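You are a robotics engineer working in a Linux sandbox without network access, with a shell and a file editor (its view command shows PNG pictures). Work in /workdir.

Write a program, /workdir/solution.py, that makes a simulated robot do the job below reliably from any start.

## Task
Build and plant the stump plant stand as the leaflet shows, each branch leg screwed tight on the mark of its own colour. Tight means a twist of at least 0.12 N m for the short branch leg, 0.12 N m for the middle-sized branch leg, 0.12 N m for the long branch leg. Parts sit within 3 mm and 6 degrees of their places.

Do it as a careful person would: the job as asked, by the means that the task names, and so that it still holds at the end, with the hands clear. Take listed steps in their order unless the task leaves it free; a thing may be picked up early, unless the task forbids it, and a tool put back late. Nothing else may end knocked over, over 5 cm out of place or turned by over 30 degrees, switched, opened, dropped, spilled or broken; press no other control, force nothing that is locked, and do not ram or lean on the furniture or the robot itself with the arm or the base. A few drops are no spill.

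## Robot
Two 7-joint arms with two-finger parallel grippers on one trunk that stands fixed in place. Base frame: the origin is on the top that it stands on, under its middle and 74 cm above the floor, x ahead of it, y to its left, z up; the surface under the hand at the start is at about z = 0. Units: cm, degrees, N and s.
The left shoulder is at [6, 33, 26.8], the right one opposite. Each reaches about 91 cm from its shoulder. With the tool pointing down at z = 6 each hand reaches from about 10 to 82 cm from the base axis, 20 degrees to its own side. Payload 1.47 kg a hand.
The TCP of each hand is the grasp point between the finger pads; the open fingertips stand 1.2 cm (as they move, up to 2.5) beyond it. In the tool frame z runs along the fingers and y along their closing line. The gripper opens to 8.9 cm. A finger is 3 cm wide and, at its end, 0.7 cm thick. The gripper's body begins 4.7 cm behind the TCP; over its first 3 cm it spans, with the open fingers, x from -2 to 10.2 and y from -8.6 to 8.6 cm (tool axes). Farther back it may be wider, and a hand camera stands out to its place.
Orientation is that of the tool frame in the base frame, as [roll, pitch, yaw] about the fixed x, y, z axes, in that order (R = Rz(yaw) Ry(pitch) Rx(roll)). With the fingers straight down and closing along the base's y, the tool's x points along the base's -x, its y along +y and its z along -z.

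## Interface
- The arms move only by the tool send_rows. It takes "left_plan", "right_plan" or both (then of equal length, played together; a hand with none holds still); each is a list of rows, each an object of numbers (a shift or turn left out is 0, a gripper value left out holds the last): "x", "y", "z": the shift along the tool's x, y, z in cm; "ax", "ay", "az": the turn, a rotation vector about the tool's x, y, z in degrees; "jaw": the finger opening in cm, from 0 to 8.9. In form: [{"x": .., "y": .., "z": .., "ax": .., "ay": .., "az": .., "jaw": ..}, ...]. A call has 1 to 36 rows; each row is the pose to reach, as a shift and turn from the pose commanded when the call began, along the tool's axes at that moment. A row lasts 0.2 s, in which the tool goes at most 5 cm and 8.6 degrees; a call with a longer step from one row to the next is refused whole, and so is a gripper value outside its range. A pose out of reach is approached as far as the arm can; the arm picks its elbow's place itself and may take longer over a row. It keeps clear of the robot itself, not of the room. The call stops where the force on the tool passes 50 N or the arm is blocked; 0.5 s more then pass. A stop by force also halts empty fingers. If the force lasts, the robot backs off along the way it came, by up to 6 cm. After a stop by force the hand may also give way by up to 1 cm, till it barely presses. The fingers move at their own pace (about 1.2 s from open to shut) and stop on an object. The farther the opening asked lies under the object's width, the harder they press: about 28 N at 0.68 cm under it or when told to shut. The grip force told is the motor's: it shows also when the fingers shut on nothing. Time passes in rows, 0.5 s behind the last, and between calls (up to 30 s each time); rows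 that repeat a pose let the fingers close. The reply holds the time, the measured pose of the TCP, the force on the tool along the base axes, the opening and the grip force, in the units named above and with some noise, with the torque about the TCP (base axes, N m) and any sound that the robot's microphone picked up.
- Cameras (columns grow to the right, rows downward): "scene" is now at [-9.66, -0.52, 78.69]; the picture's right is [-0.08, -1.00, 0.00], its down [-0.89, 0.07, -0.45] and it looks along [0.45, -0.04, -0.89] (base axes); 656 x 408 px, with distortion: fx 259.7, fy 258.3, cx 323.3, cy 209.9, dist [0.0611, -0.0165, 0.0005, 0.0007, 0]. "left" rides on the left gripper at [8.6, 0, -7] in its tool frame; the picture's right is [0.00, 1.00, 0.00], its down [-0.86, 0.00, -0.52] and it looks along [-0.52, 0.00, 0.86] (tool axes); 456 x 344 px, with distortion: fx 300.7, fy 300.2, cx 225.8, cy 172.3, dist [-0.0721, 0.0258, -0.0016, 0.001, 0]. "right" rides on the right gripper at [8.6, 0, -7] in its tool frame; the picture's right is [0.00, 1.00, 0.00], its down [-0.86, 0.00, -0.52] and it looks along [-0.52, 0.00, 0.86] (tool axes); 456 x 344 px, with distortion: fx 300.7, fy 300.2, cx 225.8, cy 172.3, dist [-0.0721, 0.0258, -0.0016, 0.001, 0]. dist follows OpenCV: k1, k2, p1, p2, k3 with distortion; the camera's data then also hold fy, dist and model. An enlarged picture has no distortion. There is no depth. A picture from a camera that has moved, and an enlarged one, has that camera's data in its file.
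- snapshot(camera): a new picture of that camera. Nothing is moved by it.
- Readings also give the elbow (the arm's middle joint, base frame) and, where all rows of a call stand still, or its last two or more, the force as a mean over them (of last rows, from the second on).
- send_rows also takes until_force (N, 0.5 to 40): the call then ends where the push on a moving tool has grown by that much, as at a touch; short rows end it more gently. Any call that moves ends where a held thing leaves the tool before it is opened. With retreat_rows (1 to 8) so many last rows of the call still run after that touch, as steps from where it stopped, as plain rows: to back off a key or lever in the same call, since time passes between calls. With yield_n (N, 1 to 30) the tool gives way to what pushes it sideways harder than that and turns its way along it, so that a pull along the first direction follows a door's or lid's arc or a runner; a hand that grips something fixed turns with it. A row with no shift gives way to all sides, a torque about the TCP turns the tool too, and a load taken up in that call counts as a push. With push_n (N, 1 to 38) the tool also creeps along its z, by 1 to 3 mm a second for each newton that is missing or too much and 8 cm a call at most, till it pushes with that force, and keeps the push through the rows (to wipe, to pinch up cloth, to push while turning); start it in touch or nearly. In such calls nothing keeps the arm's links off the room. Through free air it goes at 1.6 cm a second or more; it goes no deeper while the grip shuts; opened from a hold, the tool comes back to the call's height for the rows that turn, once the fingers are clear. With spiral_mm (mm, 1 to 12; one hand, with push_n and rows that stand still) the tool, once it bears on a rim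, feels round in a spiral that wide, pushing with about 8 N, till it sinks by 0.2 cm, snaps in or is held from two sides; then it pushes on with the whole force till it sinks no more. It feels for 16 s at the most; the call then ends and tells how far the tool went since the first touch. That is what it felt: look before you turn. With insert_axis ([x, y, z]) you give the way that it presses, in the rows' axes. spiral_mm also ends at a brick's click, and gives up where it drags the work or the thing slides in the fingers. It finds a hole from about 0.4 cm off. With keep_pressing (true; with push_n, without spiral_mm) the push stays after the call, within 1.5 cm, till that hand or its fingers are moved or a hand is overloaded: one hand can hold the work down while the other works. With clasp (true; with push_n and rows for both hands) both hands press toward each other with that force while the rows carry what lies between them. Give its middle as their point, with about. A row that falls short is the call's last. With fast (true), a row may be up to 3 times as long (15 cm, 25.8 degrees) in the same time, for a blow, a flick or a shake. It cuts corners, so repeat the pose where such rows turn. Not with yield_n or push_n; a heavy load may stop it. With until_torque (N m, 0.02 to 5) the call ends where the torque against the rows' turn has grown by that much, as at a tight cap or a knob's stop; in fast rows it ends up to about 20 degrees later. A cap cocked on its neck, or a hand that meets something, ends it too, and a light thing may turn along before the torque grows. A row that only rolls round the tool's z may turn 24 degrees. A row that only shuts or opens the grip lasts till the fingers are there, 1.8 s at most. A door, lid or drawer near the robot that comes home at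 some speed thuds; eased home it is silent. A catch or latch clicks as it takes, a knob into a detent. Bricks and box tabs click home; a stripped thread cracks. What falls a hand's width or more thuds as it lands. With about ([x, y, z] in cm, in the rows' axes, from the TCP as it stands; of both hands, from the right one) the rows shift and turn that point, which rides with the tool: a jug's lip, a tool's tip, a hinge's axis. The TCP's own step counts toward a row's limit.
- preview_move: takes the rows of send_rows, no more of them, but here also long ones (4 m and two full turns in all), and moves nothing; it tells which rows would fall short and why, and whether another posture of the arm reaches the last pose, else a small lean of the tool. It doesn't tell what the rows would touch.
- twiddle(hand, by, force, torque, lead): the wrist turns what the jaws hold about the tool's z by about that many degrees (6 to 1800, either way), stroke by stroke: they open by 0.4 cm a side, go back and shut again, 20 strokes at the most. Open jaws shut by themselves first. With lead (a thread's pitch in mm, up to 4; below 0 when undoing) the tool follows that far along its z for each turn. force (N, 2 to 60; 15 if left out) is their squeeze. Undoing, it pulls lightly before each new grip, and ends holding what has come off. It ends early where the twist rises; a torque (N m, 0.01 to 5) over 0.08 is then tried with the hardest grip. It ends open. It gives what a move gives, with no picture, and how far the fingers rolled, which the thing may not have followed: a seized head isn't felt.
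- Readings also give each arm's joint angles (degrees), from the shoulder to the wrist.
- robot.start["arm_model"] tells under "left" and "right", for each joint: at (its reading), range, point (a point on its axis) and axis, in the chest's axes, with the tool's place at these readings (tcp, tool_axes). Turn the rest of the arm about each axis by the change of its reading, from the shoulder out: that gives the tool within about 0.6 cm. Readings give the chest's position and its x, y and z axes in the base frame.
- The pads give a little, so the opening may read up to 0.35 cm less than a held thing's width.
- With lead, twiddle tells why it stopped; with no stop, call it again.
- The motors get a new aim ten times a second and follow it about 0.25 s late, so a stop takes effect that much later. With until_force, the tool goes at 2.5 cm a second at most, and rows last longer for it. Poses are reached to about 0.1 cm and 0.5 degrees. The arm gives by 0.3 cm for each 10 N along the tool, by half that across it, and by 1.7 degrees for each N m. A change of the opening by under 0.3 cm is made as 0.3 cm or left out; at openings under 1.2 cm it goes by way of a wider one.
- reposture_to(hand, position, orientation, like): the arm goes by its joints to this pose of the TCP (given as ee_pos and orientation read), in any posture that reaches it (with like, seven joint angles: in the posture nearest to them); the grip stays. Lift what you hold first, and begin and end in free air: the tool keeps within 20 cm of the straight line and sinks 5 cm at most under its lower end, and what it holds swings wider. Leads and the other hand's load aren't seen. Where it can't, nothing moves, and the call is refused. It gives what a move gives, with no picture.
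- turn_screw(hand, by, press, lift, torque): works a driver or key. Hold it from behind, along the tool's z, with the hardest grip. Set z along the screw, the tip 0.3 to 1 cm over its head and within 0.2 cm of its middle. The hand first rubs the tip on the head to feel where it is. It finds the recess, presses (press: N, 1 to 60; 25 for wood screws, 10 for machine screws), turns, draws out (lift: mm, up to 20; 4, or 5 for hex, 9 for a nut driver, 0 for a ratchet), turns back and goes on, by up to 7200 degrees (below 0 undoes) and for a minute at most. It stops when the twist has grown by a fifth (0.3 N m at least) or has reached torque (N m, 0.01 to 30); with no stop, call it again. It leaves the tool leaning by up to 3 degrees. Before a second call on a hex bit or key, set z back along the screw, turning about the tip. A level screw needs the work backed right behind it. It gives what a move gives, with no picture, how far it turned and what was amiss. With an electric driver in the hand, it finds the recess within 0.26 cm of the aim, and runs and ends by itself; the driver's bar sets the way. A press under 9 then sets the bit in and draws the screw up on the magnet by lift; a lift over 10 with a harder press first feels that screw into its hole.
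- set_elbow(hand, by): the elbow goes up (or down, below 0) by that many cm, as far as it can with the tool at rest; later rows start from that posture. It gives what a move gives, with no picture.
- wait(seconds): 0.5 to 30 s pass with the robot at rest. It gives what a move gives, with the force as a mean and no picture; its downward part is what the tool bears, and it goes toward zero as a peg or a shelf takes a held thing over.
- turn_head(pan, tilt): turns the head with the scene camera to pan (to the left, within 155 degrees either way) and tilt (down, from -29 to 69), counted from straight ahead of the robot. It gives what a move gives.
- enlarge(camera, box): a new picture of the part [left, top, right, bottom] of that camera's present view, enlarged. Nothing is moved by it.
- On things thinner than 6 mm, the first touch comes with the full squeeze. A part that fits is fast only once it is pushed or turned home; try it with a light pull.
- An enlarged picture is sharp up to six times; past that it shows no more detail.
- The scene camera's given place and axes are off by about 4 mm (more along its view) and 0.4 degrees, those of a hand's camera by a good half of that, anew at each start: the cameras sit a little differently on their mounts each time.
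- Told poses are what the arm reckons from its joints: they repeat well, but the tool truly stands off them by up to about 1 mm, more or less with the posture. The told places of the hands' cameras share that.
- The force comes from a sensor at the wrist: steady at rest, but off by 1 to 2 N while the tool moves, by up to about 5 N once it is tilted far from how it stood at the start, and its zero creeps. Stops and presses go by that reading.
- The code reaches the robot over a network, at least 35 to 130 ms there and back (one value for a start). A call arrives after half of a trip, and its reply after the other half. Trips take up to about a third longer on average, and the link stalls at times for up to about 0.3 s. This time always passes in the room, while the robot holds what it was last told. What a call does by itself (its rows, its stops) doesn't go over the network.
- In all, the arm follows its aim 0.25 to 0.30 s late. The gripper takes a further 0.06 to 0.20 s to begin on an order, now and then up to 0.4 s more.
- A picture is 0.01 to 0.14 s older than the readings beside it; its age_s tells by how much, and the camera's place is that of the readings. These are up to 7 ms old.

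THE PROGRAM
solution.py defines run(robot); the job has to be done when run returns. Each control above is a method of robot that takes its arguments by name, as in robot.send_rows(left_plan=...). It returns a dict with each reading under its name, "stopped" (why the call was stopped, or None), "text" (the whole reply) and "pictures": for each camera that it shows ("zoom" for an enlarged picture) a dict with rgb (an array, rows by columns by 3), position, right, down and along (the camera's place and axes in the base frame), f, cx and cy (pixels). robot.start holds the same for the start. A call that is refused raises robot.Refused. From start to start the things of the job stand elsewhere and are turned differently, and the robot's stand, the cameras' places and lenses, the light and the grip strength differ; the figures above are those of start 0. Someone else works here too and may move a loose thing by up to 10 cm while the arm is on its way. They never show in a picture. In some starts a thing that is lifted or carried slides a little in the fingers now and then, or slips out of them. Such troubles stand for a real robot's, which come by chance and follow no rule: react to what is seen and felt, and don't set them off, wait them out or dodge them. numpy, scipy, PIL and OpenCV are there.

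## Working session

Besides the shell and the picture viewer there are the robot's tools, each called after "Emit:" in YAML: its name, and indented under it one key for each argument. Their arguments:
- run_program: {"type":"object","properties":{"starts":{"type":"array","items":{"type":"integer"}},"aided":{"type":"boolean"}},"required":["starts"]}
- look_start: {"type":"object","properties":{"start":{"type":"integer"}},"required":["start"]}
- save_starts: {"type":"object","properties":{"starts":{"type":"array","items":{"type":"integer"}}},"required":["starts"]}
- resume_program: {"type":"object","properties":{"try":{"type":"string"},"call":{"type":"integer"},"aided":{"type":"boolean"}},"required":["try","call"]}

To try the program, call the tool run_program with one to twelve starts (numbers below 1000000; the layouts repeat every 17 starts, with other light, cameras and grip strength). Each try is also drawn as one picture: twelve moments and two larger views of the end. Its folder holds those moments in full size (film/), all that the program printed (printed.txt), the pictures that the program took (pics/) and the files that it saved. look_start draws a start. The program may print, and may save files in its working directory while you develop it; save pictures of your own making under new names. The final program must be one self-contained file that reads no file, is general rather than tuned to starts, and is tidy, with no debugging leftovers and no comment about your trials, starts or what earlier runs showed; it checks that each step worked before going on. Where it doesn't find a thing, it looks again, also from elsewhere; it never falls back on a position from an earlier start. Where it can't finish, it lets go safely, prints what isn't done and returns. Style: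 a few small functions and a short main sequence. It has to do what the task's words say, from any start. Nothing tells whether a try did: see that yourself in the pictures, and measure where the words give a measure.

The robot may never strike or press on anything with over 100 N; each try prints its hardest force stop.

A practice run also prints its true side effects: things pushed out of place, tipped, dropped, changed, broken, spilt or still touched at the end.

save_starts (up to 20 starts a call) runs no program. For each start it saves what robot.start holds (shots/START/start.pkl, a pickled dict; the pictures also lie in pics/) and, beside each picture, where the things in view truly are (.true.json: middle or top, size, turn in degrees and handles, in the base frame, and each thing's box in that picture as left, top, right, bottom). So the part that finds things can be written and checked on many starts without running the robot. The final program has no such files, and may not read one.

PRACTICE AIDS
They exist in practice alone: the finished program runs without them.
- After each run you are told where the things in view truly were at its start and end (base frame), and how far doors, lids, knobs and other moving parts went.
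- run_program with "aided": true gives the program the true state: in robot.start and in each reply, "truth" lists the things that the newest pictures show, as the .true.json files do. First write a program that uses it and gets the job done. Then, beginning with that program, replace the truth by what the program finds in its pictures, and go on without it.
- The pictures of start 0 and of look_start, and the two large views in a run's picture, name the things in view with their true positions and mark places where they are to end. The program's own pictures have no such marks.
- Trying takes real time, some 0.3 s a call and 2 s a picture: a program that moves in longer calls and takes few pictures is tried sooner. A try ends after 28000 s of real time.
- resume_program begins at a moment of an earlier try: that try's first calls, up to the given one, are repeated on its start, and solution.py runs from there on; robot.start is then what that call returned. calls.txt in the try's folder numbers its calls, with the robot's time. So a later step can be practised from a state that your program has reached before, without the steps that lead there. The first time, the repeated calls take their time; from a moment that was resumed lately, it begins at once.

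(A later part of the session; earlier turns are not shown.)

```bash
cd /workdir; cat src/f_robot.py; cat src/d_arm.py
```

```text
# ---------------------------------------------------------------- the robot

ROW = ('x', 'y', 'z', 'ax', 'ay', 'az')
FIXED_BALLS, HAND_BALLS = 7, len(ARM_BALLS)
PATIENCE = 3300
Plan = namedtuple('Plan', 'cost hand joints poses width')


class Cell:
    """The robot in its scene, and its cameras."""

    def __init__(self, robot):
        self.robot, self.readings, self.scene = robot, dict(robot.start), Scene()
        self.hands = [Hand(self, side) for side in ('left', 'right')]
        self.table_colours, self.tries, self.random = {}, 0, np.random.default_rng(0)

    def whim(self, count):
        """Random costs that grow with the failed tries at a step, so that these are not repeated unchanged."""
        return min(self.tries, 4) * (self.random.random(count) + self.random.random()) / 2

    def out_of_time(self):
        return self.readings['time_s'] > PATIENCE

    def call(self, control, **arguments):
        reply = getattr(self.robot, control)(**arguments)
        self.readings.update(reply)
        return reply

    def shoot(self, camera, box=(0, 0, 1, 1)):
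        """An undistorted picture of a part of the camera's view, given in fractions of its sides."""
        height, width, _ = self.robot.start['pictures'][camera]['rgb'].shape
        box = np.multiply(box, (width, height, width, height))
        return self.call('enlarge', camera=camera, box=box.tolist())['pictures']['zoom']

    def develop(self, camera, data, mount=np.eye(4), with_leaflet=False):
        """The picture with the robot and the furniture left out and its colours sorted."""
        picture, clusters = Picture(data, mount), [skin(pair, 0.8) for pair in POLE_BALLS.reshape(-1, 2, 4)]
        for hand in self.hands:
            clusters += hand.clusters(hand.side == camera)
        for thing in self.scene.furniture[:1 if with_leaflet else 2]:
            for points in thing.lofts():
                clusters += [np.roll(points[row:row + 2], -side, 1)[:, :3].reshape(-1, 3)
                             for row in range(len(points) - 1) for side in range(0, SIDES, 2)]
        picture.hide(clusters)
        colour = self.scene.table_colour(picture)
        if colour is not None:
            self.table_colours[camera] = colour
        picture.sort_colours(self.table_colours.get(camera, np.median(picture.rgb, (0, 1))))
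        return picture

    def overview(self, pan):
        self.call('turn_head', pan=pan, tilt=63)
        return self.develop('scene', self.shoot('scene'), with_leaflet=True)

    def close_overview(self):
        """The head's view, with the parts of it that hold the table enlarged."""
        whole = self.shoot('scene')
        picture = Picture(whole)
        spots = picture.project(self.scene.unseen) / picture.size
        boxes = [np.array([x, y, x + 0.35, y + 0.35]) for x in (0, 0.325, 0.65) for y in (0, 0.325, 0.65)]
        tiles = [self.shoot('scene', box) for box in boxes if ((spots > box[:2]) & (spots < box[2:])).all(1).sum() > 8]
        return self.develop('scene', stitch(whole, tiles, 3))


class Hand:
    """One arm: its readings, its moves, and the plans that keep it clear of everything."""

    def __init__(self, cell, side):
        self.cell, self.scene, self.side, self.arm = cell, cell.scene, side, Arm(cell.robot.start, side)
        self.camera = inv(self.pose) @ Picture(cell.robot.start['pictures'][side]).pose
        self.mount, self.calibrated, self.parked, self.trail = np.eye(4), False, False, []
        self.held, self.held_width, self.seeming = None, 0, None

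    def reading(self, name):
        return np.array(self.cell.readings[f'{self.side}_{name}'], float)

    @property
    def pose(self):
        turn = Rotation.from_euler('xyz', self.reading('orientation'), degrees=True)
        return frame(self.reading('ee_pos'), turn.as_rotvec(degrees=True))

    @property
    def joints(self):
        return self.reading('joint angles')

    @property
    def width(self):
        return float(self.reading('grip_width'))

    @property
    def other(self):
        return next(hand for hand in self.cell.hands if hand is not self)

    def load(self):
        """The held thing with its pose in the base frame."""
        return self.held.at(self.pose @ self.held.pose)

    def balls(self):
        return self.arm.balls(self.joints[None], self.width)[0]

    def clusters(self, own_camera):
        """Clusters of points whose hulls cover the arm in a picture."""
        balls = self.balls()
        if not own_camera:
            return [skin(pair, 0.8) for pair in np.stack([balls[:-1], balls[1:]], 1)]
        fingers = carried(self.pose[None], finger_balls(self.width)).reshape(2, -1, 4)
        return ([skin(balls[k:k + 2], 0.5) for k in range(HAND_BALLS - 6)]
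                + [skin(part, 0.1) for finger in fingers for part in (finger[:13], finger[10:15], finger[14:])])

    def look(self):
        return self.cell.develop(self.side, self.cell.shoot(self.side), self.mount)

    def act(self, control, **arguments):
        """Make one call that moves the arm; tells whether it ended at a touch or twist that was asked for."""
        self.parked = False
        stop = self.cell.call(control, **arguments)['stopped'] or ''
        if self.held and ('left the tool' in stop or self.width < self.held_width - 1):
            thing, self.held = self.load(), None
            self.scene.lose(thing)
            raise Setback(f'the {thing.kind} slipped out of the fingers')
        if stop and 'asked' not in stop and 'spiral_mm' not in arguments:
            raise Setback(stop)
        return bool(stop)

    def send(self, rows, **options):
        return self.act('send_rows', **{self.side + '_plan': rows}, **options)

    def move(self, goal, step=4, jaw=None, **options):
        """Go straight to a pose; tells whether a touch ended the move."""
        shift = twist(inv(self.pose) @ goal)
        count = int(max(norm(shift[:3]) / step, norm(shift[3:]) / 8)) + 1
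        rows = [dict(zip(ROW, (shift * k / count).tolist()), **({} if jaw is None else {'jaw': jaw}))
                for k in range(1, count + 1)]
        return self.send(rows[:36], **options) or count > 36 and self.move(goal, step, jaw, **options)

    def centre(self, goal):
        """Go to a pose and take out what the joints' friction leaves over."""
        for _ in range(3):
            self.move(goal, 2)
            if apart(self.pose, goal) < 0.04:
                return

    def grip(self, width):
        self.send([{'jaw': width}])

    def let_go(self):
        self.held = None
        self.grip(min(self.width + PLAY, OPEN))

    def clearance(self, joints, width, things, working=False, alone=True):
        """The least gap to anything for each posture.

        While working, fingers and load may come down to the table; if alone, the other arm counts as parked.
        """
        balls = self.arm.balls(joints, width)
        balls[:, :HAND_BALLS, 3] += 0.8
        aloft = balls[:, FIXED_BALLS:HAND_BALLS + len(BODY_BALLS) if working else None]
        lowest = (aloft[..., 2] - aloft[..., 3]).min(1)
        own = ball_gaps(balls[:, HAND_BALLS - 6:], balls[:, :FIXED_BALLS + 5])
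        balls = balls[:, FIXED_BALLS:]
        if self.held and not working:
            load = carried(self.arm.poses(joints), self.held.shell())
            balls, lowest = np.concatenate([balls, load], 1), np.minimum(lowest, load[..., 2].min(1))
        beside = self.other.arm.balls(np.array([[*PARKED, 0]]), OPEN)[0, :HAND_BALLS] if alone else self.other.balls()
        others = ball_gaps(balls, np.vstack([beside, POLE_BALLS]))
        return np.min([lowest, own, others, gaps(balls, things + self.scene.furniture)], 0)

    def plan(self, approaches, costs, width, things, least=0.15):
        """The cheapest of several approaches, each a row of poses from a free hover down to the work, or None."""
        seeds = [self.arm.guesses(approaches[:, -1], posture) for posture in POSTURES]
        seeds.append([self.joints] * len(approaches))
        costs = np.tile(costs + self.cell.whim(len(approaches)), len(seeds))
        approaches, joints = np.vstack([approaches] * len(seeds)), np.vstack(seeds)
        alive, gap = np.arange(len(costs)), np.full(len(costs), 4.0)
        for stage in reversed(range(approaches.shape[1])):
            joints, reached = self.arm.postures(approaches[alive, stage], joints)
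            alive, joints = alive[reached], joints[reached]
            if len(alive):
                found = np.hstack([self.clearance(some, width, things, working=stage > 0)
                                   for some in np.array_split(joints, len(joints) // 150 + 1)]) - 0.6 * (stage == 0)
                gap[alive] = np.minimum(gap[alive], found)
                alive, joints = alive[found > least], joints[found > least]
            if not len(alive):
                return None
        strain = (1 - np.minimum(joints - self.arm.low, self.arm.high - joints) / 15).clip(0).sum(1)
        costs = (costs[alive] + 2 / (0.3 + gap[alive].clip(0)) + strain + np.abs(joints[:, [2, 4]]).sum(1) / 100
                 + np.abs(joints - self.joints) @ (1, 1, 1, 1, 1, 1, 0.5) / 400)
        best = costs.argmin()
        return Plan(costs[best], self, joints[best], approaches[alive[best]], width)

    def detours(self, joints):
        """Ways from a posture to others, higher up or less folded, from which the arm swings more freely."""
        raised, reached = self.arm.postures(np.array([lifted(self.arm.poses(joints[None])[0], by) for by in (9, 20)]),
                                            [joints] * 2)
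        upright = [np.r_[joints[0] + joints[2], -12, 0, elbow, 0, elbow - 10, joints[6]] for elbow in (100, 50)]
        opened = [np.r_[joints[:3], max(joints[3] - 40, PARKED[3]), joints[4:]]]
        return ([[]] + [[via] for via in [*raised[reached], *upright, *opened]]
                + [[via, upright[1]] for via in [*raised[reached], *opened]])

    def route(self, goal):
        """A short chain of postures to a goal that stays well clear and keeps a load over the table, if it can."""
        clearance = functools.partial(self.clearance, width=self.width, things=self.scene.things(),
                                      alone=self.other.parked)
        ends = clearance(np.array([self.joints, goal])) - 0.1
        wanted = np.clip(ends.min(), 0.3, 1.5)

        @functools.cache
        def gap(start, end):
            path = np.linspace(start, end, int(stride(start, end) / 4) + 3)
            found = clearance(path)
            escaping = found > ends[0] + stride(self.joints, path) / 30
            offshore = self.held and self.scene.inland(self.arm.poses(path)[:, :3, 3]).min() < 0
            return found[~escaping].min(initial=min(wanted, 0.25 if offshore else 1.5))

        def least_gap(chain):
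            return min(gap(tuple(start), tuple(end)) for start, end in zip(chain, chain[1:]))

        def length(chain):
            return np.abs(np.diff(chain[:, :6], axis=0)).sum() + 30 * len(chain) + 50 * self.cell.whim(1)[0]

        vias = self.cell.random.normal((self.joints + goal) / 2, (25, 20, 25, 25, 40, 30, 70), (60, 7))
        outs = self.detours(self.joints) + [self.trail[:count] for count in (1, 2, 3)]
        chains = sorted((np.array([self.joints, *out, *back[::-1], goal])
                         for out, back in itertools.product(outs, self.detours(goal))), key=length)
        chains += [np.array([self.joints, via, goal]) for via in vias.clip(self.arm.low, self.arm.high)]
        best = next((chain for chain in chains if least_gap(chain) >= wanted), None)
        best = max(chains, key=least_gap) if best is None else best
        if least_gap(best) < min(0.2, ends[0]):
            raise Changed(f'the {self.side} arm has no clear way')
        return best

    def swing(self, goal, cuts=2):
        """Go to a near posture by the joints or, if refused, in halves and at last in rows; tells if it got there."""
        pose = self.arm.poses(goal[None])[0]
        angles = Rotation.from_matrix(pose[:3, :3]).as_euler('xyz', degrees=True)
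        try:
            self.act('reposture_to', hand=self.side, position=pose[:3, 3].tolist(), orientation=angles.tolist(),
                     like=goal.tolist())
        except self.cell.robot.Refused:
            if cuts:
                return self.swing((self.joints + goal) / 2, cuts - 1) and self.swing(goal, cuts - 1)
            self.move(pose)
        return norm(self.arm.balls(goal[None], self.width)[0] - self.balls(), axis=1).max() < 7

    def follow(self, goal):
        """Go to a posture, and find a new way wherever the arm strays from the planned one."""
        for _ in range(4):
            chain = self.route(np.array(goal, float))
            stages = np.vstack([np.linspace(start, end, int(np.abs(end - start)[:6].max() / 60) + 2)[1:]
                                for start, end in zip(chain, chain[1:])])
            if all(map(self.swing, stages)):
                self.trail = [*chain[-2::-1], *self.trail][:3]
                return
            self.cell.tries += 1
        raise Changed(f'the {self.side} arm does not get into its posture')

    def park(self):
        if not self.parked:
            self.follow(np.r_[PARKED, self.joints[6]])
            self.parked = True

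    def travel(self, plan):
        self.other.park()
        if not self.held and self.width > plan.width + 0.4:
            self.grip(plan.width)
        self.follow(plan.joints)
        if norm(twist(inv(self.pose) @ plan.poses[0]) / (1, 1, 1, 4, 4, 4)) > 0.6:
            self.move(plan.poses[0])
        if not self.held and self.width < plan.width - 0.4:
            self.grip(plan.width)

    def plan_view(self, target, distance, yaws, tilts):
        """A plan that puts a point in the middle of the hand's picture with nothing in between."""
        aim = frame(-placed(self.camera, (0, 0, distance)))
        poses = np.array([hand_pose(target, yaw, tilt) @ aim for yaw in yaws for tilt in tilts])
        sight = carried(poses @ self.camera, np.linspace((0, 0, 5, 1), (0, 0, distance - 3, 1), 12))
        posts = np.vstack([hand.balls()[:FIXED_BALLS] for hand in self.cell.hands] + [POLE_BALLS])
        free = np.minimum(gaps(sight, self.scene.furniture), ball_gaps(sight, posts)).clip(None, 4)
        costs = np.where(free > 0, 4 - free, 50) + 2 * (gaps(sight[:, :-1], self.scene.things()) < 0)
        return self.plan(poses[:, None], costs, max(self.width, OPEN / 2), self.scene.things(), least=1.5)

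# ---------------------------------------------------------------- the arms

# Balls (link, x, y, z, radius) that enclose the right arm when it stands straight up, from its base axis.
ARM_BALLS = np.array([
    (0, 0, 0, 0, 6.6), (0, -6.5, 0, 3.5, 3.5), (0, 0, 0, 6, 5.4), (0, 0, 0, 10.5, 5.4), (0, 0, 0, 15, 5.4),
    (1, 0, 0, 20, 5.5), (1, 0, 1, 26.8, 5.8),
    (2, 0, 8, 26.8, 5.6), (2, 0, 8, 32, 5.4), (2, 0, 6.5, 37, 5.3), (2, 0, 1, 40, 5), (2, 0, 0, 45, 5),
    (3, 1, 1, 50, 5.2), (3, 5.2, -0.5, 56.1, 5.2), (3, 5.2, 4, 55.5, 5),
    (4, 5.2, -6, 56.1, 4.9), (4, 1.5, -6, 61, 4.7), (4, -2, -4.5, 66, 4.7), (4, -2.5, 0, 68, 4.6),
    (4, -2.5, 0, 73, 4.5),
    (5, -2.5, 0, 78, 4.7), (5, -2.5, 2.5, 84, 4.7), (5, -2.5, -2.5, 84, 4.7), (5, -2.5, 3, 90.3, 4.6),
    (5, -2.5, -3, 90.3, 4.6),
    (6, -6, 0, 90.3, 4.5), (6, -10.1, 0, 88.5, 4.6), (6, -10.1, 0, 94, 4.5)])
# Balls (x, y, z, radius) in the tool frame for the gripper's body and the camera.
BODY_BALLS = np.array(
    [(0.3, y, -7.3, 2.7) for y in (-2.6, 0, 2.6)] + [(0, y, z, 3.9) for y in (-1.5, 1.5) for z in (-11, -16)]
    + [(-3.8, 0, -10, 2.3), (5.5, 0, -10.8, 2.2), (9.1, -1, -8.3, 2.4), (9.1, 1, -8.3, 2.4)])
BALL = np.array([point / norm(point) for point in itertools.product((-1, -0.4, 0.4, 1), repeat=3)])
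# Balls round the post in the robot's middle and the head on it.
POLE_BALLS = np.vstack([np.linspace((0, 0, 11, 2.3), (-13, 0, 68, 2.3), 20), (-16, 0, 76, 8), (-14, 0, 82, 10)])
# Joint angles: out of the way; elbow up; and with the forearm rolled over, which reaches nearer to the shoulder.
PARKED = (30, -3, 0, 31, 0, 5)
POSTURES = [(0, 10, 0, 130, 0, 40), (90, -32, -75, 163, 127, -38), (-90, -32, 75, 163, -127, -38)]
OPEN = 8.9


def fingertip(width):
    """How far the fingertips stand beyond the TCP."""
    return np.sqrt(30.25 - (width / 2 - 0.9) ** 2) - 3


def finger_balls(width):
    y, z = width / 2, fingertip(width)
    one = [(x, y + 0.35, z - 0.35, 0.35) for x in (-1.25, -0.4, 0.4, 1.25)]
    one += [(x, y + 0.67, z - back, 0.67) for x in (-0.95, 0, 0.95) for back in (1.3, 2.5, 3.7)]
    one += [(0, y + 1.3, z - 5.2, 1.1), (0, y + 2.3, z - 6.5, 1.1), (0, y + 3.3, -5.9, 1.3)]
    return np.vstack([one, np.multiply(one, (1, -1, 1, 1))])


def carried(poses, balls):
    """Balls given in a frame, for each of that frame's poses."""
    centres = balls[:, :3] @ poses[:, :3, :3].transpose(0, 2, 1) + poses[:, None, :3, 3]
    return np.concatenate([centres, np.broadcast_to(balls[:, 3:], (*centres.shape[:2], 1))], 2)


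def ball_gaps(balls, others):
    spans = norm(balls[:, :, None, :3] - others[..., None, :, :3], axis=3)
    return (spans - balls[:, :, None, 3] - others[..., None, :, 3]).min((1, 2))


def stride(start, end):
    """The way between postures, in degrees that count the more the nearer their joint is to the shoulder."""
    return np.abs(np.subtract(end, start)) @ (1, 1, 0.75, 0.75, 0.5, 0.5, 0.25)


def skin(balls, margin):
    """Points round these balls."""
    return (balls[:, None, :3] + (balls[:, None, 3:] + margin) * BALL).reshape(-1, 3)


class Arm:
    """The kinematics and the shape of one arm, for many postures at once."""

    def __init__(self, start, side):
        model = start['arm_model'][side]
        chest = frame_of_axes(start['chest position'], start['chest axes'])
        tool = chest @ frame_of_axes(model['tcp'], model['tool_axes'])
        self.low, self.high = np.transpose(model['range']) + np.array([[4], [-4]])
        self.low[3] = 31
        self.base = placed(chest, model['point'][0]) * (1, 1, 0)
        self.mirror = 1 if side == 'right' else -1
        self.screws = np.zeros((7, 4, 4))
        for screw, axis, point in zip(self.screws, model['axis'], placed(chest, model['point'])):
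            screw[:3, :3] = np.cross(np.eye(3), chest[:3, :3] @ axis / norm(axis))
            screw[:3, 3] = -screw[:3, :3] @ point
        straighten = self.links(-np.array([model['at']]))[0]
        self.screws = straighten[:7] @ self.screws @ inv(straighten[:7])
        self.tool = straighten[7] @ tool

    def links(self, joints):
        """How far each link is displaced from the straight posture."""
        angle = np.radians(joints)[..., None, None]
        turns = np.eye(4) + np.sin(angle) * self.screws + (1 - np.cos(angle)) * (self.screws @ self.screws)
        still = np.broadcast_to(np.eye(4), (len(joints), 4, 4))
        return np.stack(list(itertools.accumulate(turns.transpose(1, 0, 2, 3), np.matmul, initial=still)), 1)

    def poses(self, joints):
        return self.links(joints)[:, 7] @ self.tool

    def guesses(self, poses, posture):
        """Joint angles like a posture's, but turned towards each of these tool poses."""
        joints = np.tile(np.r_[posture, 0.0], (len(poses), 1))
        joints[:, 0] += heading((poses[:, :3, 3] - 22 * poses[:, :3, 2] - self.base).T) * self.mirror
        joints[:, 6] = heading((inv(self.poses(joints)) @ poses)[:, :2, 0].T) * self.mirror
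        return joints

    def postures(self, poses, joints):
        """The joint angles for these tool poses that lie nearest to the given ones, and whether they get there."""
        joints = np.array(joints, float)
        for _ in range(25):
            links = self.links(joints)
            tool = links[:, 7] @ self.tool
            turn = Rotation.from_matrix(poses[:, :3, :3] @ tool[:, :3, :3].transpose(0, 2, 1)).as_rotvec()
            error = np.c_[poses[:, :3, 3] - tool[:, :3, 3], 20 * turn]
            screws = links[:, :7] @ self.screws @ inv(links[:, :7])
            speeds = np.dstack([(screws @ tool[:, None, :, 3:])[..., :3, 0], 20 * screws[..., [2, 0, 1], [1, 2, 0]]])
            stiffness = (1, 1, 25, 1, 2, 1, 1) + 1e4 * ((joints == self.low) | (joints == self.high))
            step = np.linalg.solve(speeds @ speeds.transpose(0, 2, 1) + stiffness[:, None] * np.eye(7),
                                   speeds @ error[..., None])[..., 0]
            joints += np.degrees(step / (np.abs(step).max(1, keepdims=True) / 0.4).clip(1))
            joints[:, :6] = joints[:, :6].clip(self.low[:6], self.high[:6])
            joints[:, 6] = (joints[:, 6] + 180) % 360 - 180
        return joints, (norm(error, axis=1) < 0.05) & (np.abs(joints[:, 6]) < self.high[6])

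    def balls(self, joints, width):
        """Balls round the links, then the gripper's body, then the fingers."""
        links = self.links(joints)
        centres = np.c_[ARM_BALLS[:, 1:4] * (1, self.mirror, 1) + self.base, np.ones(len(ARM_BALLS))]
        arm = (links[:, ARM_BALLS[:, 0].astype(int)] @ centres[..., None])[..., 0]
        arm[..., 3] = ARM_BALLS[:, 4]
        return np.concatenate([arm, carried(links[:, 7] @ self.tool, np.vstack([BODY_BALLS, finger_balls(width)]))], 1)
```

```bash
cd /workdir; sed -n 1,380p src/g_task.py
```

```text
# ---------------------------------------------------------------- looking for things

AHEAD = -8


def cheapest(plans):
    return min(filter(None, plans), key=lambda plan: plan.cost + 1.5 * plan.hand.parked, default=None)


def view(hands, target, distance, yaws, tilts):
    """A picture of a point by the hand that gets there most easily, or None if none does."""
    plan = cheapest(hand.plan_view(target, distance, yaws, tilts) for hand in hands)
    with contextlib.suppress(Changed):
        if plan and plan.cost < 50:
            plan.hand.travel(plan)
            return plan.hand.look()
    return None


def locate_stand(scene, picture, others=(), but=None):
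    """Bring the stand's pose up to date from a picture; tells whether it shows there."""
    stand = scene.stand(but)
    for reach, angles in ((0.2, [0]), (2, [0, -8, 8]), (12, range(-45, 46, 15))):
        score, seen = best_match([stand.turned((0, 0, angle)) for angle in angles], picture, reach)
        if reach > 2:
            score, seen = best_match([seen.turned((0, 0, angle)) for angle in (0, -6, 6)], picture, 1.5)
        found = fit(seen, others, [picture], (0.3, 0.3, 0, 0, 0, 3), reach=0.5)
        if found.share > 0.55 and score > LIKELY:
            scene.stump.pose = found.pose
            return True
    return False


def survey(cell):
    """Look over the whole table with the head, the arms out of the way; the hands' view of the stand is the finer."""
    scene = cell.scene
    for hand in cell.hands:
        hand.park()
    scene.follow_leaflet(cell.overview(AHEAD))
    doubted, scene.unseen = scene.unseen, scene.spots(3, 2)
    picture, known = cell.close_overview(), scene.stump and scene.stump.at(scene.stump.pose)
    if known:
        locate_stand(scene, picture)
    scene.take_in(picture)
    if known and norm(known.points() - scene.stump.points(), axis=1).max() < 2:
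        scene.stump.pose = known.pose
    scene.unseen = np.unique(np.vstack([doubted, scene.unseen]), axis=0)


def peer(cell):
    """Look with a hand at the part of the table that is most worth a look; False once all has been seen."""
    scene = cell.scene
    scene.unseen = scene.unseen[scene.unseen[:, 0] > 0]
    if not len(scene.unseen):
        return False
    focus = scene.focus
    if focus is None:
        focus = np.median([thing.middle() for thing in scene.things() + scene.furniture[:1]], 0)
    nearby = (norm(scene.unseen[:, None] - scene.unseen, axis=2) < 9).sum(1)
    under = norm(scene.unseen[:, None] - [(0, 0, 0), *(hand.arm.base for hand in cell.hands)], axis=2).min(1)
    spot = scene.unseen[np.argmax(np.sqrt(nearby) - norm(scene.unseen - focus, axis=1) / 7 - 9 * (under < 8))]
    scene.unseen = scene.unseen[norm(scene.unseen - spot, axis=1) > 5]
    if picture := view(cell.hands, spot, 42, range(0, 360, 30), (-25, 0, 20)):
        scene.take_in(picture)
    return True


def search(cell, kind):
    """The most promising thing of a kind; looks further and further, all over the table, till one shows well."""
    scene = cell.scene

    def promise(thing):
        return min(thing.trust, 0.6) - thing.setbacks / 30

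    def rank(thing):
        return promise(thing) + (thing.trust - thing.setbacks) / 5 + thing.bottom() / 20

    for looks in range(60):
        found = [thing for thing in scene.loose if thing.kind == kind and promise(thing) > CERTAIN - looks / 25]
        if found:
            return max(found, key=rank)
        if cell.out_of_time():
            break
        if not peer(cell):
            survey(cell)
            scene.unseen = scene.spots(3, 2)
    raise Setback(f'the {kind} was not found')


def get_bearings(cell):
    scene = cell.scene
    for hand in cell.hands:
        hand.move(lifted(hand.pose, max(0, 40 - hand.pose[2, 3])))
    for hand in cell.hands:
        hand.park()
    scene.furnish([cell.overview(pan) for pan in (50, -60, AHEAD)])
    survey(cell)
    for looks in range(40):
        if not scene.stump or looks < 4 and any(map(scene.missing, STOCK)):
            peer(cell)
    if not scene.stump:
        raise Setback('the stump is nowhere to be seen')


def calibrate(hand):
    """Find how the camera sits on the hand, from views of the stand from several sides."""
    scene, pictures = hand.scene, []
    top = max(part.middle()[2] for part in scene.built())
    for turn, distance in zip(range(0, 360, 90), (32, 22, 28, 22)):
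        target = placed(scene.stump.pose, (0, 0, top / 2 + 3))
        if picture := view([hand], target, distance + top / 2, turn + np.arange(-30, 31, 15), (-15, 0)):
            if not locate_stand(scene, picture):
                raise Setback('the stand is not where it was')
            pictures.append(picture)
    if len(pictures) > 1:
        found = fit(scene.stand(), [], pictures, (1, 1, 0, 0, 0, 3, 0.2, 0.2, 0.3, 0.2, 0.2, 0.2), reach=0.8)
        if found.share < 0.5:
            raise Setback('the views of the stand disagree')
        scene.stump.pose, hand.mount = found.pose, hand.mount @ found.mount
        for picture in pictures:
            picture.pose = picture.pose @ found.mount
            scene.take_in(picture)
    hand.calibrated = True


def examine(scene, picture, thing):
    """Take in a close picture of a loose thing and its neighbours; raises if it does not lie there as expected."""
    leaning = lean(thing.pose)
    scene.loose = [other for other in scene.loose if not (alike(other, thing) and apart(other.pose, thing.pose) < 2)]
    scene.review(picture)
    seen = scene.scrutinise(thing, picture)
    thing.pose, thing.trust, thing.error = seen.pose, seen.trust, seen.error
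    if seen.trust > LIKELY:
        for double in [other for other in scene.loose if alike(other, thing)]:
            scene.lose(double)
        scene.loose.append(thing)
    else:
        scene.lose(thing)
    scene.discover(picture)
    if seen.trust <= LIKELY or abs(lean(thing.pose) - leaning) > 8:
        raise Changed(f'the {thing.kind} does not lie as it seemed to')


# ---------------------------------------------------------------- picking up and setting down

# How a kind is held: the height of the grip on its axis, how far the fingertips reach past that and its width there;
# and the leans at which it may be let go of, best first. Flat things that lean less than a right angle drop upright.
Grip = namedtuple('Grip', 'height depth width leans')
FLAT, POT, PLANT, LEG = (0, 50, 62, 72, 180), (0, 76, 95, 180), (0, 85), (0, 90)
GRIPS = {'short leg': Grip(2, 1, 2.2, LEG), 'middle leg': Grip(3.6, 1, 2.2, LEG), 'long leg': Grip(6, 1, 2.2, LEG),
         'slice': Grip(1.1, 0.7, 5.8, FLAT), 'saucer': Grip(1.1, 0.6, 5.1, FLAT),
         **dict.fromkeys(('orange pot', 'blue pot', 'yellow pot'), Grip(3.5, 1.1, 4.75, POT)),
         'rosette': Grip(4.5, 0.6, 3.7, PLANT), 'barrel cactus': Grip(4.8, 0.8, 3.4, PLANT),
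         'column cactus': Grip(5.6, 1, 2.1, PLANT)}
PLAY, NARROW_PLAY = 1.5, 0.6
TILTS = (0, -20, 20, -33, 33, -50, 50)
AROUND = range(0, 360, 15)


def grasp_pose(thing, yaw, tilt, shallower=0):
    """The tool's pose for holding a thing, with the fingers' corners clear of what it lies on and of its foot."""
    grip, tip = GRIPS[thing.kind], fingertip(GRIPS[thing.kind].width)
    across = placed(spin(-yaw), thing.pose[:3, 1])
    bank = (heading(across[1:]) + 90) % 180 - 90 if thing.kind == 'slice' else 0
    pose = hand_pose(placed(thing.pose, (0, 0, grip.height)), yaw, tilt, bank)
    pose = pose @ frame((-np.clip(tilt / 35, -1, 1) * 0.9, 0, grip.depth - tip))
    corners = list(itertools.product((-1.55, 1.55), (-grip.width / 2 - 1.4, grip.width / 2 + 1.4), [tip]))
    for up in [np.array([0, 0, 1])] + [thing.pose[:3, 2]] * int(45 < lean(thing.pose) < 135):
        pose = frame(up * max(0, (thing.points() @ up).min() + 0.3 - (placed(pose, corners) @ up).min())) @ pose
    return lifted(pose, shallower)


def grasp_yaws(thing):
    if thing.kind == 'slice':
        return heading(thing.pose[:, 1]) + np.array([90, 270])
    return heading(thing.pose[:, 2]) + np.array([0, 180]) if aslant(thing) else np.array(AROUND)


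def from_above(pose, back=0, height=7):
    """The way down to a pose, from a hover that stands back so that the camera sees ahead of the fingers."""
    ahead = pose[:3, 0] * (1, 1, 0)
    return [frame(-back * ahead / norm(ahead)) @ lifted(pose, height), lifted(pose, height / 2), pose]


def plan_grasp(hand, thing, yaws, tilt):
    """A grasp with well opened fingers or, where there is no room for that, with a narrow and shallow one."""
    for play, shallower, cost in ((PLAY, 0, 0), (NARROW_PLAY, 0.4 * (abs(tilt) < 10), 4)):
        approaches = [from_above(grasp_pose(thing, yaw, tilt, shallower)) for yaw in yaws]
        plan = hand.plan(np.array(approaches), cost + abs(tilt) / 20, GRIPS[thing.kind].width + play,
                         hand.scene.things(but=thing), least=0.15 - 0.15 * min(thing.setbacks, 3) * (play < PLAY))
        if plan:
            return plan
    return None


def plan_placing(hand, held, goals, costs=0):
    """A plan that brings a thing, held like this, down on one of the goals."""
    approaches = [from_above(goal @ inv(held.pose), back=3) for goal in goals]
    return hand.plan(np.array(approaches), costs, GRIPS[held.kind].width + PLAY, hand.scene.things(),
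                     least=0.15 - 0.1 * min(hand.cell.tries, 4))


def free_spots(scene, near, takers):
    """Bare spots that one of the takers reaches well, those near a point and with the most room first."""
    spots = scene.spots(4, 11)
    reached = np.any([np.abs(norm(spots - hand.arm.base, axis=1) - 49) < 18 for hand in takers], 0)
    spots = spots[reached & (spots[:, 0] > 10)]
    room = gaps(np.c_[spots + (0, 0, 2), np.full(len(spots), 8)][:, None], scene.things() + scene.furniture) + 8
    room = np.min([room, *(norm(spots - hand.arm.base, axis=1) - 12 for hand in takers[0].cell.hands),
                   norm(spots[:, None] - scene.unseen, axis=2).min(1, initial=99) + 6.5], 0)
    order = np.argsort(norm(spots - near, axis=1) - 5 * room)
    return spots[order[room[order] > 6]]


def plan_setting_down(hand, held, spots):
    """A plan that puts a held thing on one of the first spots, as upright as the grasp allows.

    A thing that has to stay lying gets room beyond its top, for the grasp that will stand it up.
    """
    scene, upright = hand.scene, heading(-held.pose[2::-2, 2])
    for rank, leaning in enumerate(GRIPS[held.kind].leans):
        thing = held.at(hand_pose((0, 0, 0), 0, upright - np.sign(upright) * leaning) @ held.pose)
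        posture = frame(-np.array([*thing.middle()[:2], thing.bottom()])) @ thing.pose
        body = carried((posture @ inv(held.pose))[None], BODY_BALLS)[0]
        for first in range(0, min(len(spots), 60), 20) if (body[:, 2] - body[:, 3]).min() > 0.15 else ():
            goals = np.array([frame(spot, (0, 0, yaw)) @ posture
                              for spot in spots[first:first + 20] for yaw in range(0, 360, 40)])
            beyond = carried(goals, np.array([(0, 0, 12, 8), (0, 0, 20, 8)])) + [(0, 0, 10, 0), (0, 0, 18, 0)]
            cramped = (4 - gaps(beyond, scene.things() + scene.furniture)) * (75 < leaning < 180)
            costs = np.arange(len(goals)) // 9 / 12 + (11 + 3 * hand.cell.tries) * rank + abs(upright) / 30 + cramped
            if plan := plan_placing(hand, held, goals, costs):
                return plan
    return None


def plan_relay(cell, thing, takers):
    """The grasp by either hand after which a thing can best be put down where one of the takers can lift it."""
    spots, yaws, best = free_spots(cell.scene, thing.middle(), takers), grasp_yaws(thing), None
    grasps = [plan_grasp(hand, thing, some, tilt) for hand in cell.hands for tilt in TILTS
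              for some in (yaws[:, None] if len(yaws) == 2 else [yaws])]
    for plan in sorted(filter(None, grasps), key=lambda plan: plan.cost):
        if not best or plan.cost + 2 < best.cost:
            onward = plan_setting_down(plan.hand, thing.at(inv(plan.poses[-1]) @ thing.pose), spots)
            best = cheapest([best, onward and plan._replace(cost=plan.cost + onward.cost)])
    return best


def sight_load(hand, picture, held):
    """A held thing as a picture shows it near the given pose in the tool's frame."""
    slack = (0.2, 0.02, 0.5, 0, 2, 2 * (held.kind == 'slice'))
    found = fit(held.at(hand.pose @ held.pose), [], [picture], slack, hand.pose, 0.6)
    return held.at(inv(hand.pose) @ found.pose if found.share > 0.4 else held.pose)


def close_on(hand, thing):
    """Shut the fingers on a thing, and note how it sits and how it looks between them."""
    grip, pose = GRIPS[thing.kind], inv(hand.pose) @ thing.pose
    hand.grip(0)
    if abs(hand.width - grip.width) > 1.2:
        raise Setback(f'the fingers missed the {thing.kind}')
    hand.scene.loose.remove(thing)
    hand.held = thing.at(frame((0, -placed(pose, (0, 0, grip.height))[1], 0)) @ pose)
    hand.held_width, hand.seeming = hand.width, sight_load(hand, hand.look(), hand.held)


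def caught(hand):
    """Whether the held leg resists a pull that grows in steps too small to lift the stump."""
    limit = min(hand.reading('ft_force')[2], 0) - 3.5
    for _ in range(9):
        hand.move(lifted(hand.pose, 0.08))
        if hand.reading('ft_force')[2] < limit:
            return True
    return False


def lift_off(hand, by=7):
    """Raise the held thing, unless it is a leg that is fast on the stump: that one is let go of."""
    scene, thing = hand.scene, hand.load()
    if 'leg' in thing.kind and apart(thing.pose, scene.stump.pose) < 10 and thing.bottom() < 10 and caught(hand):
        mark = next(mark for mark in COLUMNS if thing.kind in COLUMNS[mark])
        if scene.top(mark) < LEG_LAYER and apart(thing.pose, scene.stump.pose @ STUDS[mark]) < 1.5:
            release(hand, (mark, LEG_LAYER))
        else:
            scene.lose(release(hand))
        raise Setback(f'the {thing.kind} is fast on the stump')
    hand.move(lifted(hand.pose, by), 2.5)


def pick_up(thing, plan):
    hand = plan.hand
    hand.travel(plan)
    examine(hand.scene, hand.look(), thing)
    tilt, yaw = heading(-plan.poses[-1][2, 2::-2]), heading(plan.poses[-1][:, 1]) + 90
    yaws = [other for other in grasp_yaws(thing) if abs((other - yaw + 180) % 360 - 180) < 25]
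    plan = yaws and plan_grasp(hand, thing, yaws, tilt)
    if not plan or apart(plan.poses[0], hand.pose) > 3 or np.abs(plan.joints - hand.joints).max() > 40:
        raise Changed(f'the {thing.kind} needs another grasp')
    hand.move(plan.poses[0], jaw=plan.width)
    hand.grip(plan.width)
    work = plan.poses[-1]
    hand.move(work, 0.5, until_force=5)
    if norm(hand.pose[:3, 3] - work[:3, 3]) > 0.45:
        raise Setback(f'the fingers did not get down to the {thing.kind}')
    hand.centre(lifted(work, max(0, hand.pose[2, 3] - work[2, 3] - 0.1)))
    close_on(hand, thing)
    lift_off(hand)


def check_load(hand, picture):
    """Bring the pose of the held thing up to date if it has slid down or back, or turned between the fingers."""
    seen = sight_load(hand, picture, hand.seeming)
    sight, shift = seen.middle() - hand.camera[:3, 3], seen.middle() - hand.seeming.middle()
    slide, turn = shift[2] - shift[0] * sight[2] / sight[0], twist(seen.pose @ inv(hand.seeming.pose))[5]
    way = np.array([0, 0, 1] if slide > 0 else [-sight[0] / sight[2], 0, 0])
    change = frame(way * slide * (abs(slide) > 0.2), (0, 0, turn * (abs(turn) > 1)))
    hand.held.pose, hand.seeming.pose = change @ hand.held.pose, change @ hand.seeming.pose


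def touch_down(hand, work, above):
    """Lower the held thing until it bears; gives its height over where it belongs."""
    hand.move(lifted(work, max(above + 1, hand.pose[2, 3] - work[2, 3] - 2)))
    if not hand.move(lifted(work, above), 0.4, until_force=4):
        hand.centre(lifted(work, above))
        hand.move(lifted(work, -1.2), 0.12, until_force=2.5)
    return hand.pose[2, 3] - work[2, 3]


def release(hand, place=None):
    """Open the fingers and draw them up and away; gives the thing, now loose or mounted on a mark and layer."""
    thing = hand.load()
    thing.trust, thing.error = 0.6, 0.3
    hand.let_go()
    if place:
        hand.scene.mounted[place] = thing.at(seat_of(*place))
    else:
        hand.scene.loose.append(thing)
    hand.move(lifted(hand.pose, 7), 2.5)
    return thing


def set_down(hand, takers):
    """Put the held thing on a bare spot of the table, upright or on the way to that."""
    plan = plan_setting_down(hand, hand.held, free_spots(hand.scene, hand.pose[:3, 3], takers))
    if not plan:
        raise Setback(f'there is no room to put the {hand.held.kind} down')
    goal = plan.poses[-1] @ hand.held.pose
    hand.travel(plan)
    check_load(hand, hand.look())
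    if touch_down(hand, goal @ inv(hand.held.pose), 0.7) > 2.5:
        raise Setback(f'the {hand.held.kind} met something on the way down')
    thing = release(hand)
    thing.pose = goal
    if aslant(thing):
        hand.scene.lose(thing)


def plan_shove(hand, thing, towards):
    """A plan for pushing a thing a little way into the open with shut fingers, which lean if they have to."""
    scene, middle, approaches, costs = hand.scene, thing.middle(), [], []
    others, height = scene.things(but=thing), middle[2] if aslant(thing) else thing.bottom() + 0.5
    posts = np.vstack([each.balls()[:FIXED_BALLS] for each in hand.cell.hands])
    for angle, aside in itertools.product(range(0, 360, 30), (0, -2, 2)):
        course = frame((*middle[:2], 0), (0, 0, angle))
        way, points = course[:3, 0], placed(inv(course), thing.points())
        behind = points[np.abs(points[:, 1] - aside) < 2, 0].min(initial=0) - 2
        pushed = thing.shell()[None] + (*4 * way, 0)
        room = min(gaps(pushed, others + scene.furniture)[0], ball_gaps(pushed, posts)[0])
        cost = norm(middle + 4 * way - towards) / 2 - 2 * room + abs(aside) + 50 * (scene.inland(middle + 4 * way) < 5)
        for side, tilt in itertools.product((90, 270), TILTS) if room > -1 else ():
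            tip = placed(course, (behind, aside, max(height, 0.3 + abs(tilt) / 40)))
            start = hand_pose(tip, angle + side, tilt) @ frame((0, 0, -fingertip(0)))
            approaches.append([start @ frame((0, 0, -7)), start, frame(4.5 * way) @ start])
            costs.append(cost + abs(tilt) / 15)
    return hand.plan(np.array(approaches), costs, 0, others) if approaches else None


def shove(cell, thing, takers):
    towards = [*free_spots(cell.scene, thing.middle(), takers), cell.scene.table[:3, 3]][0]
```

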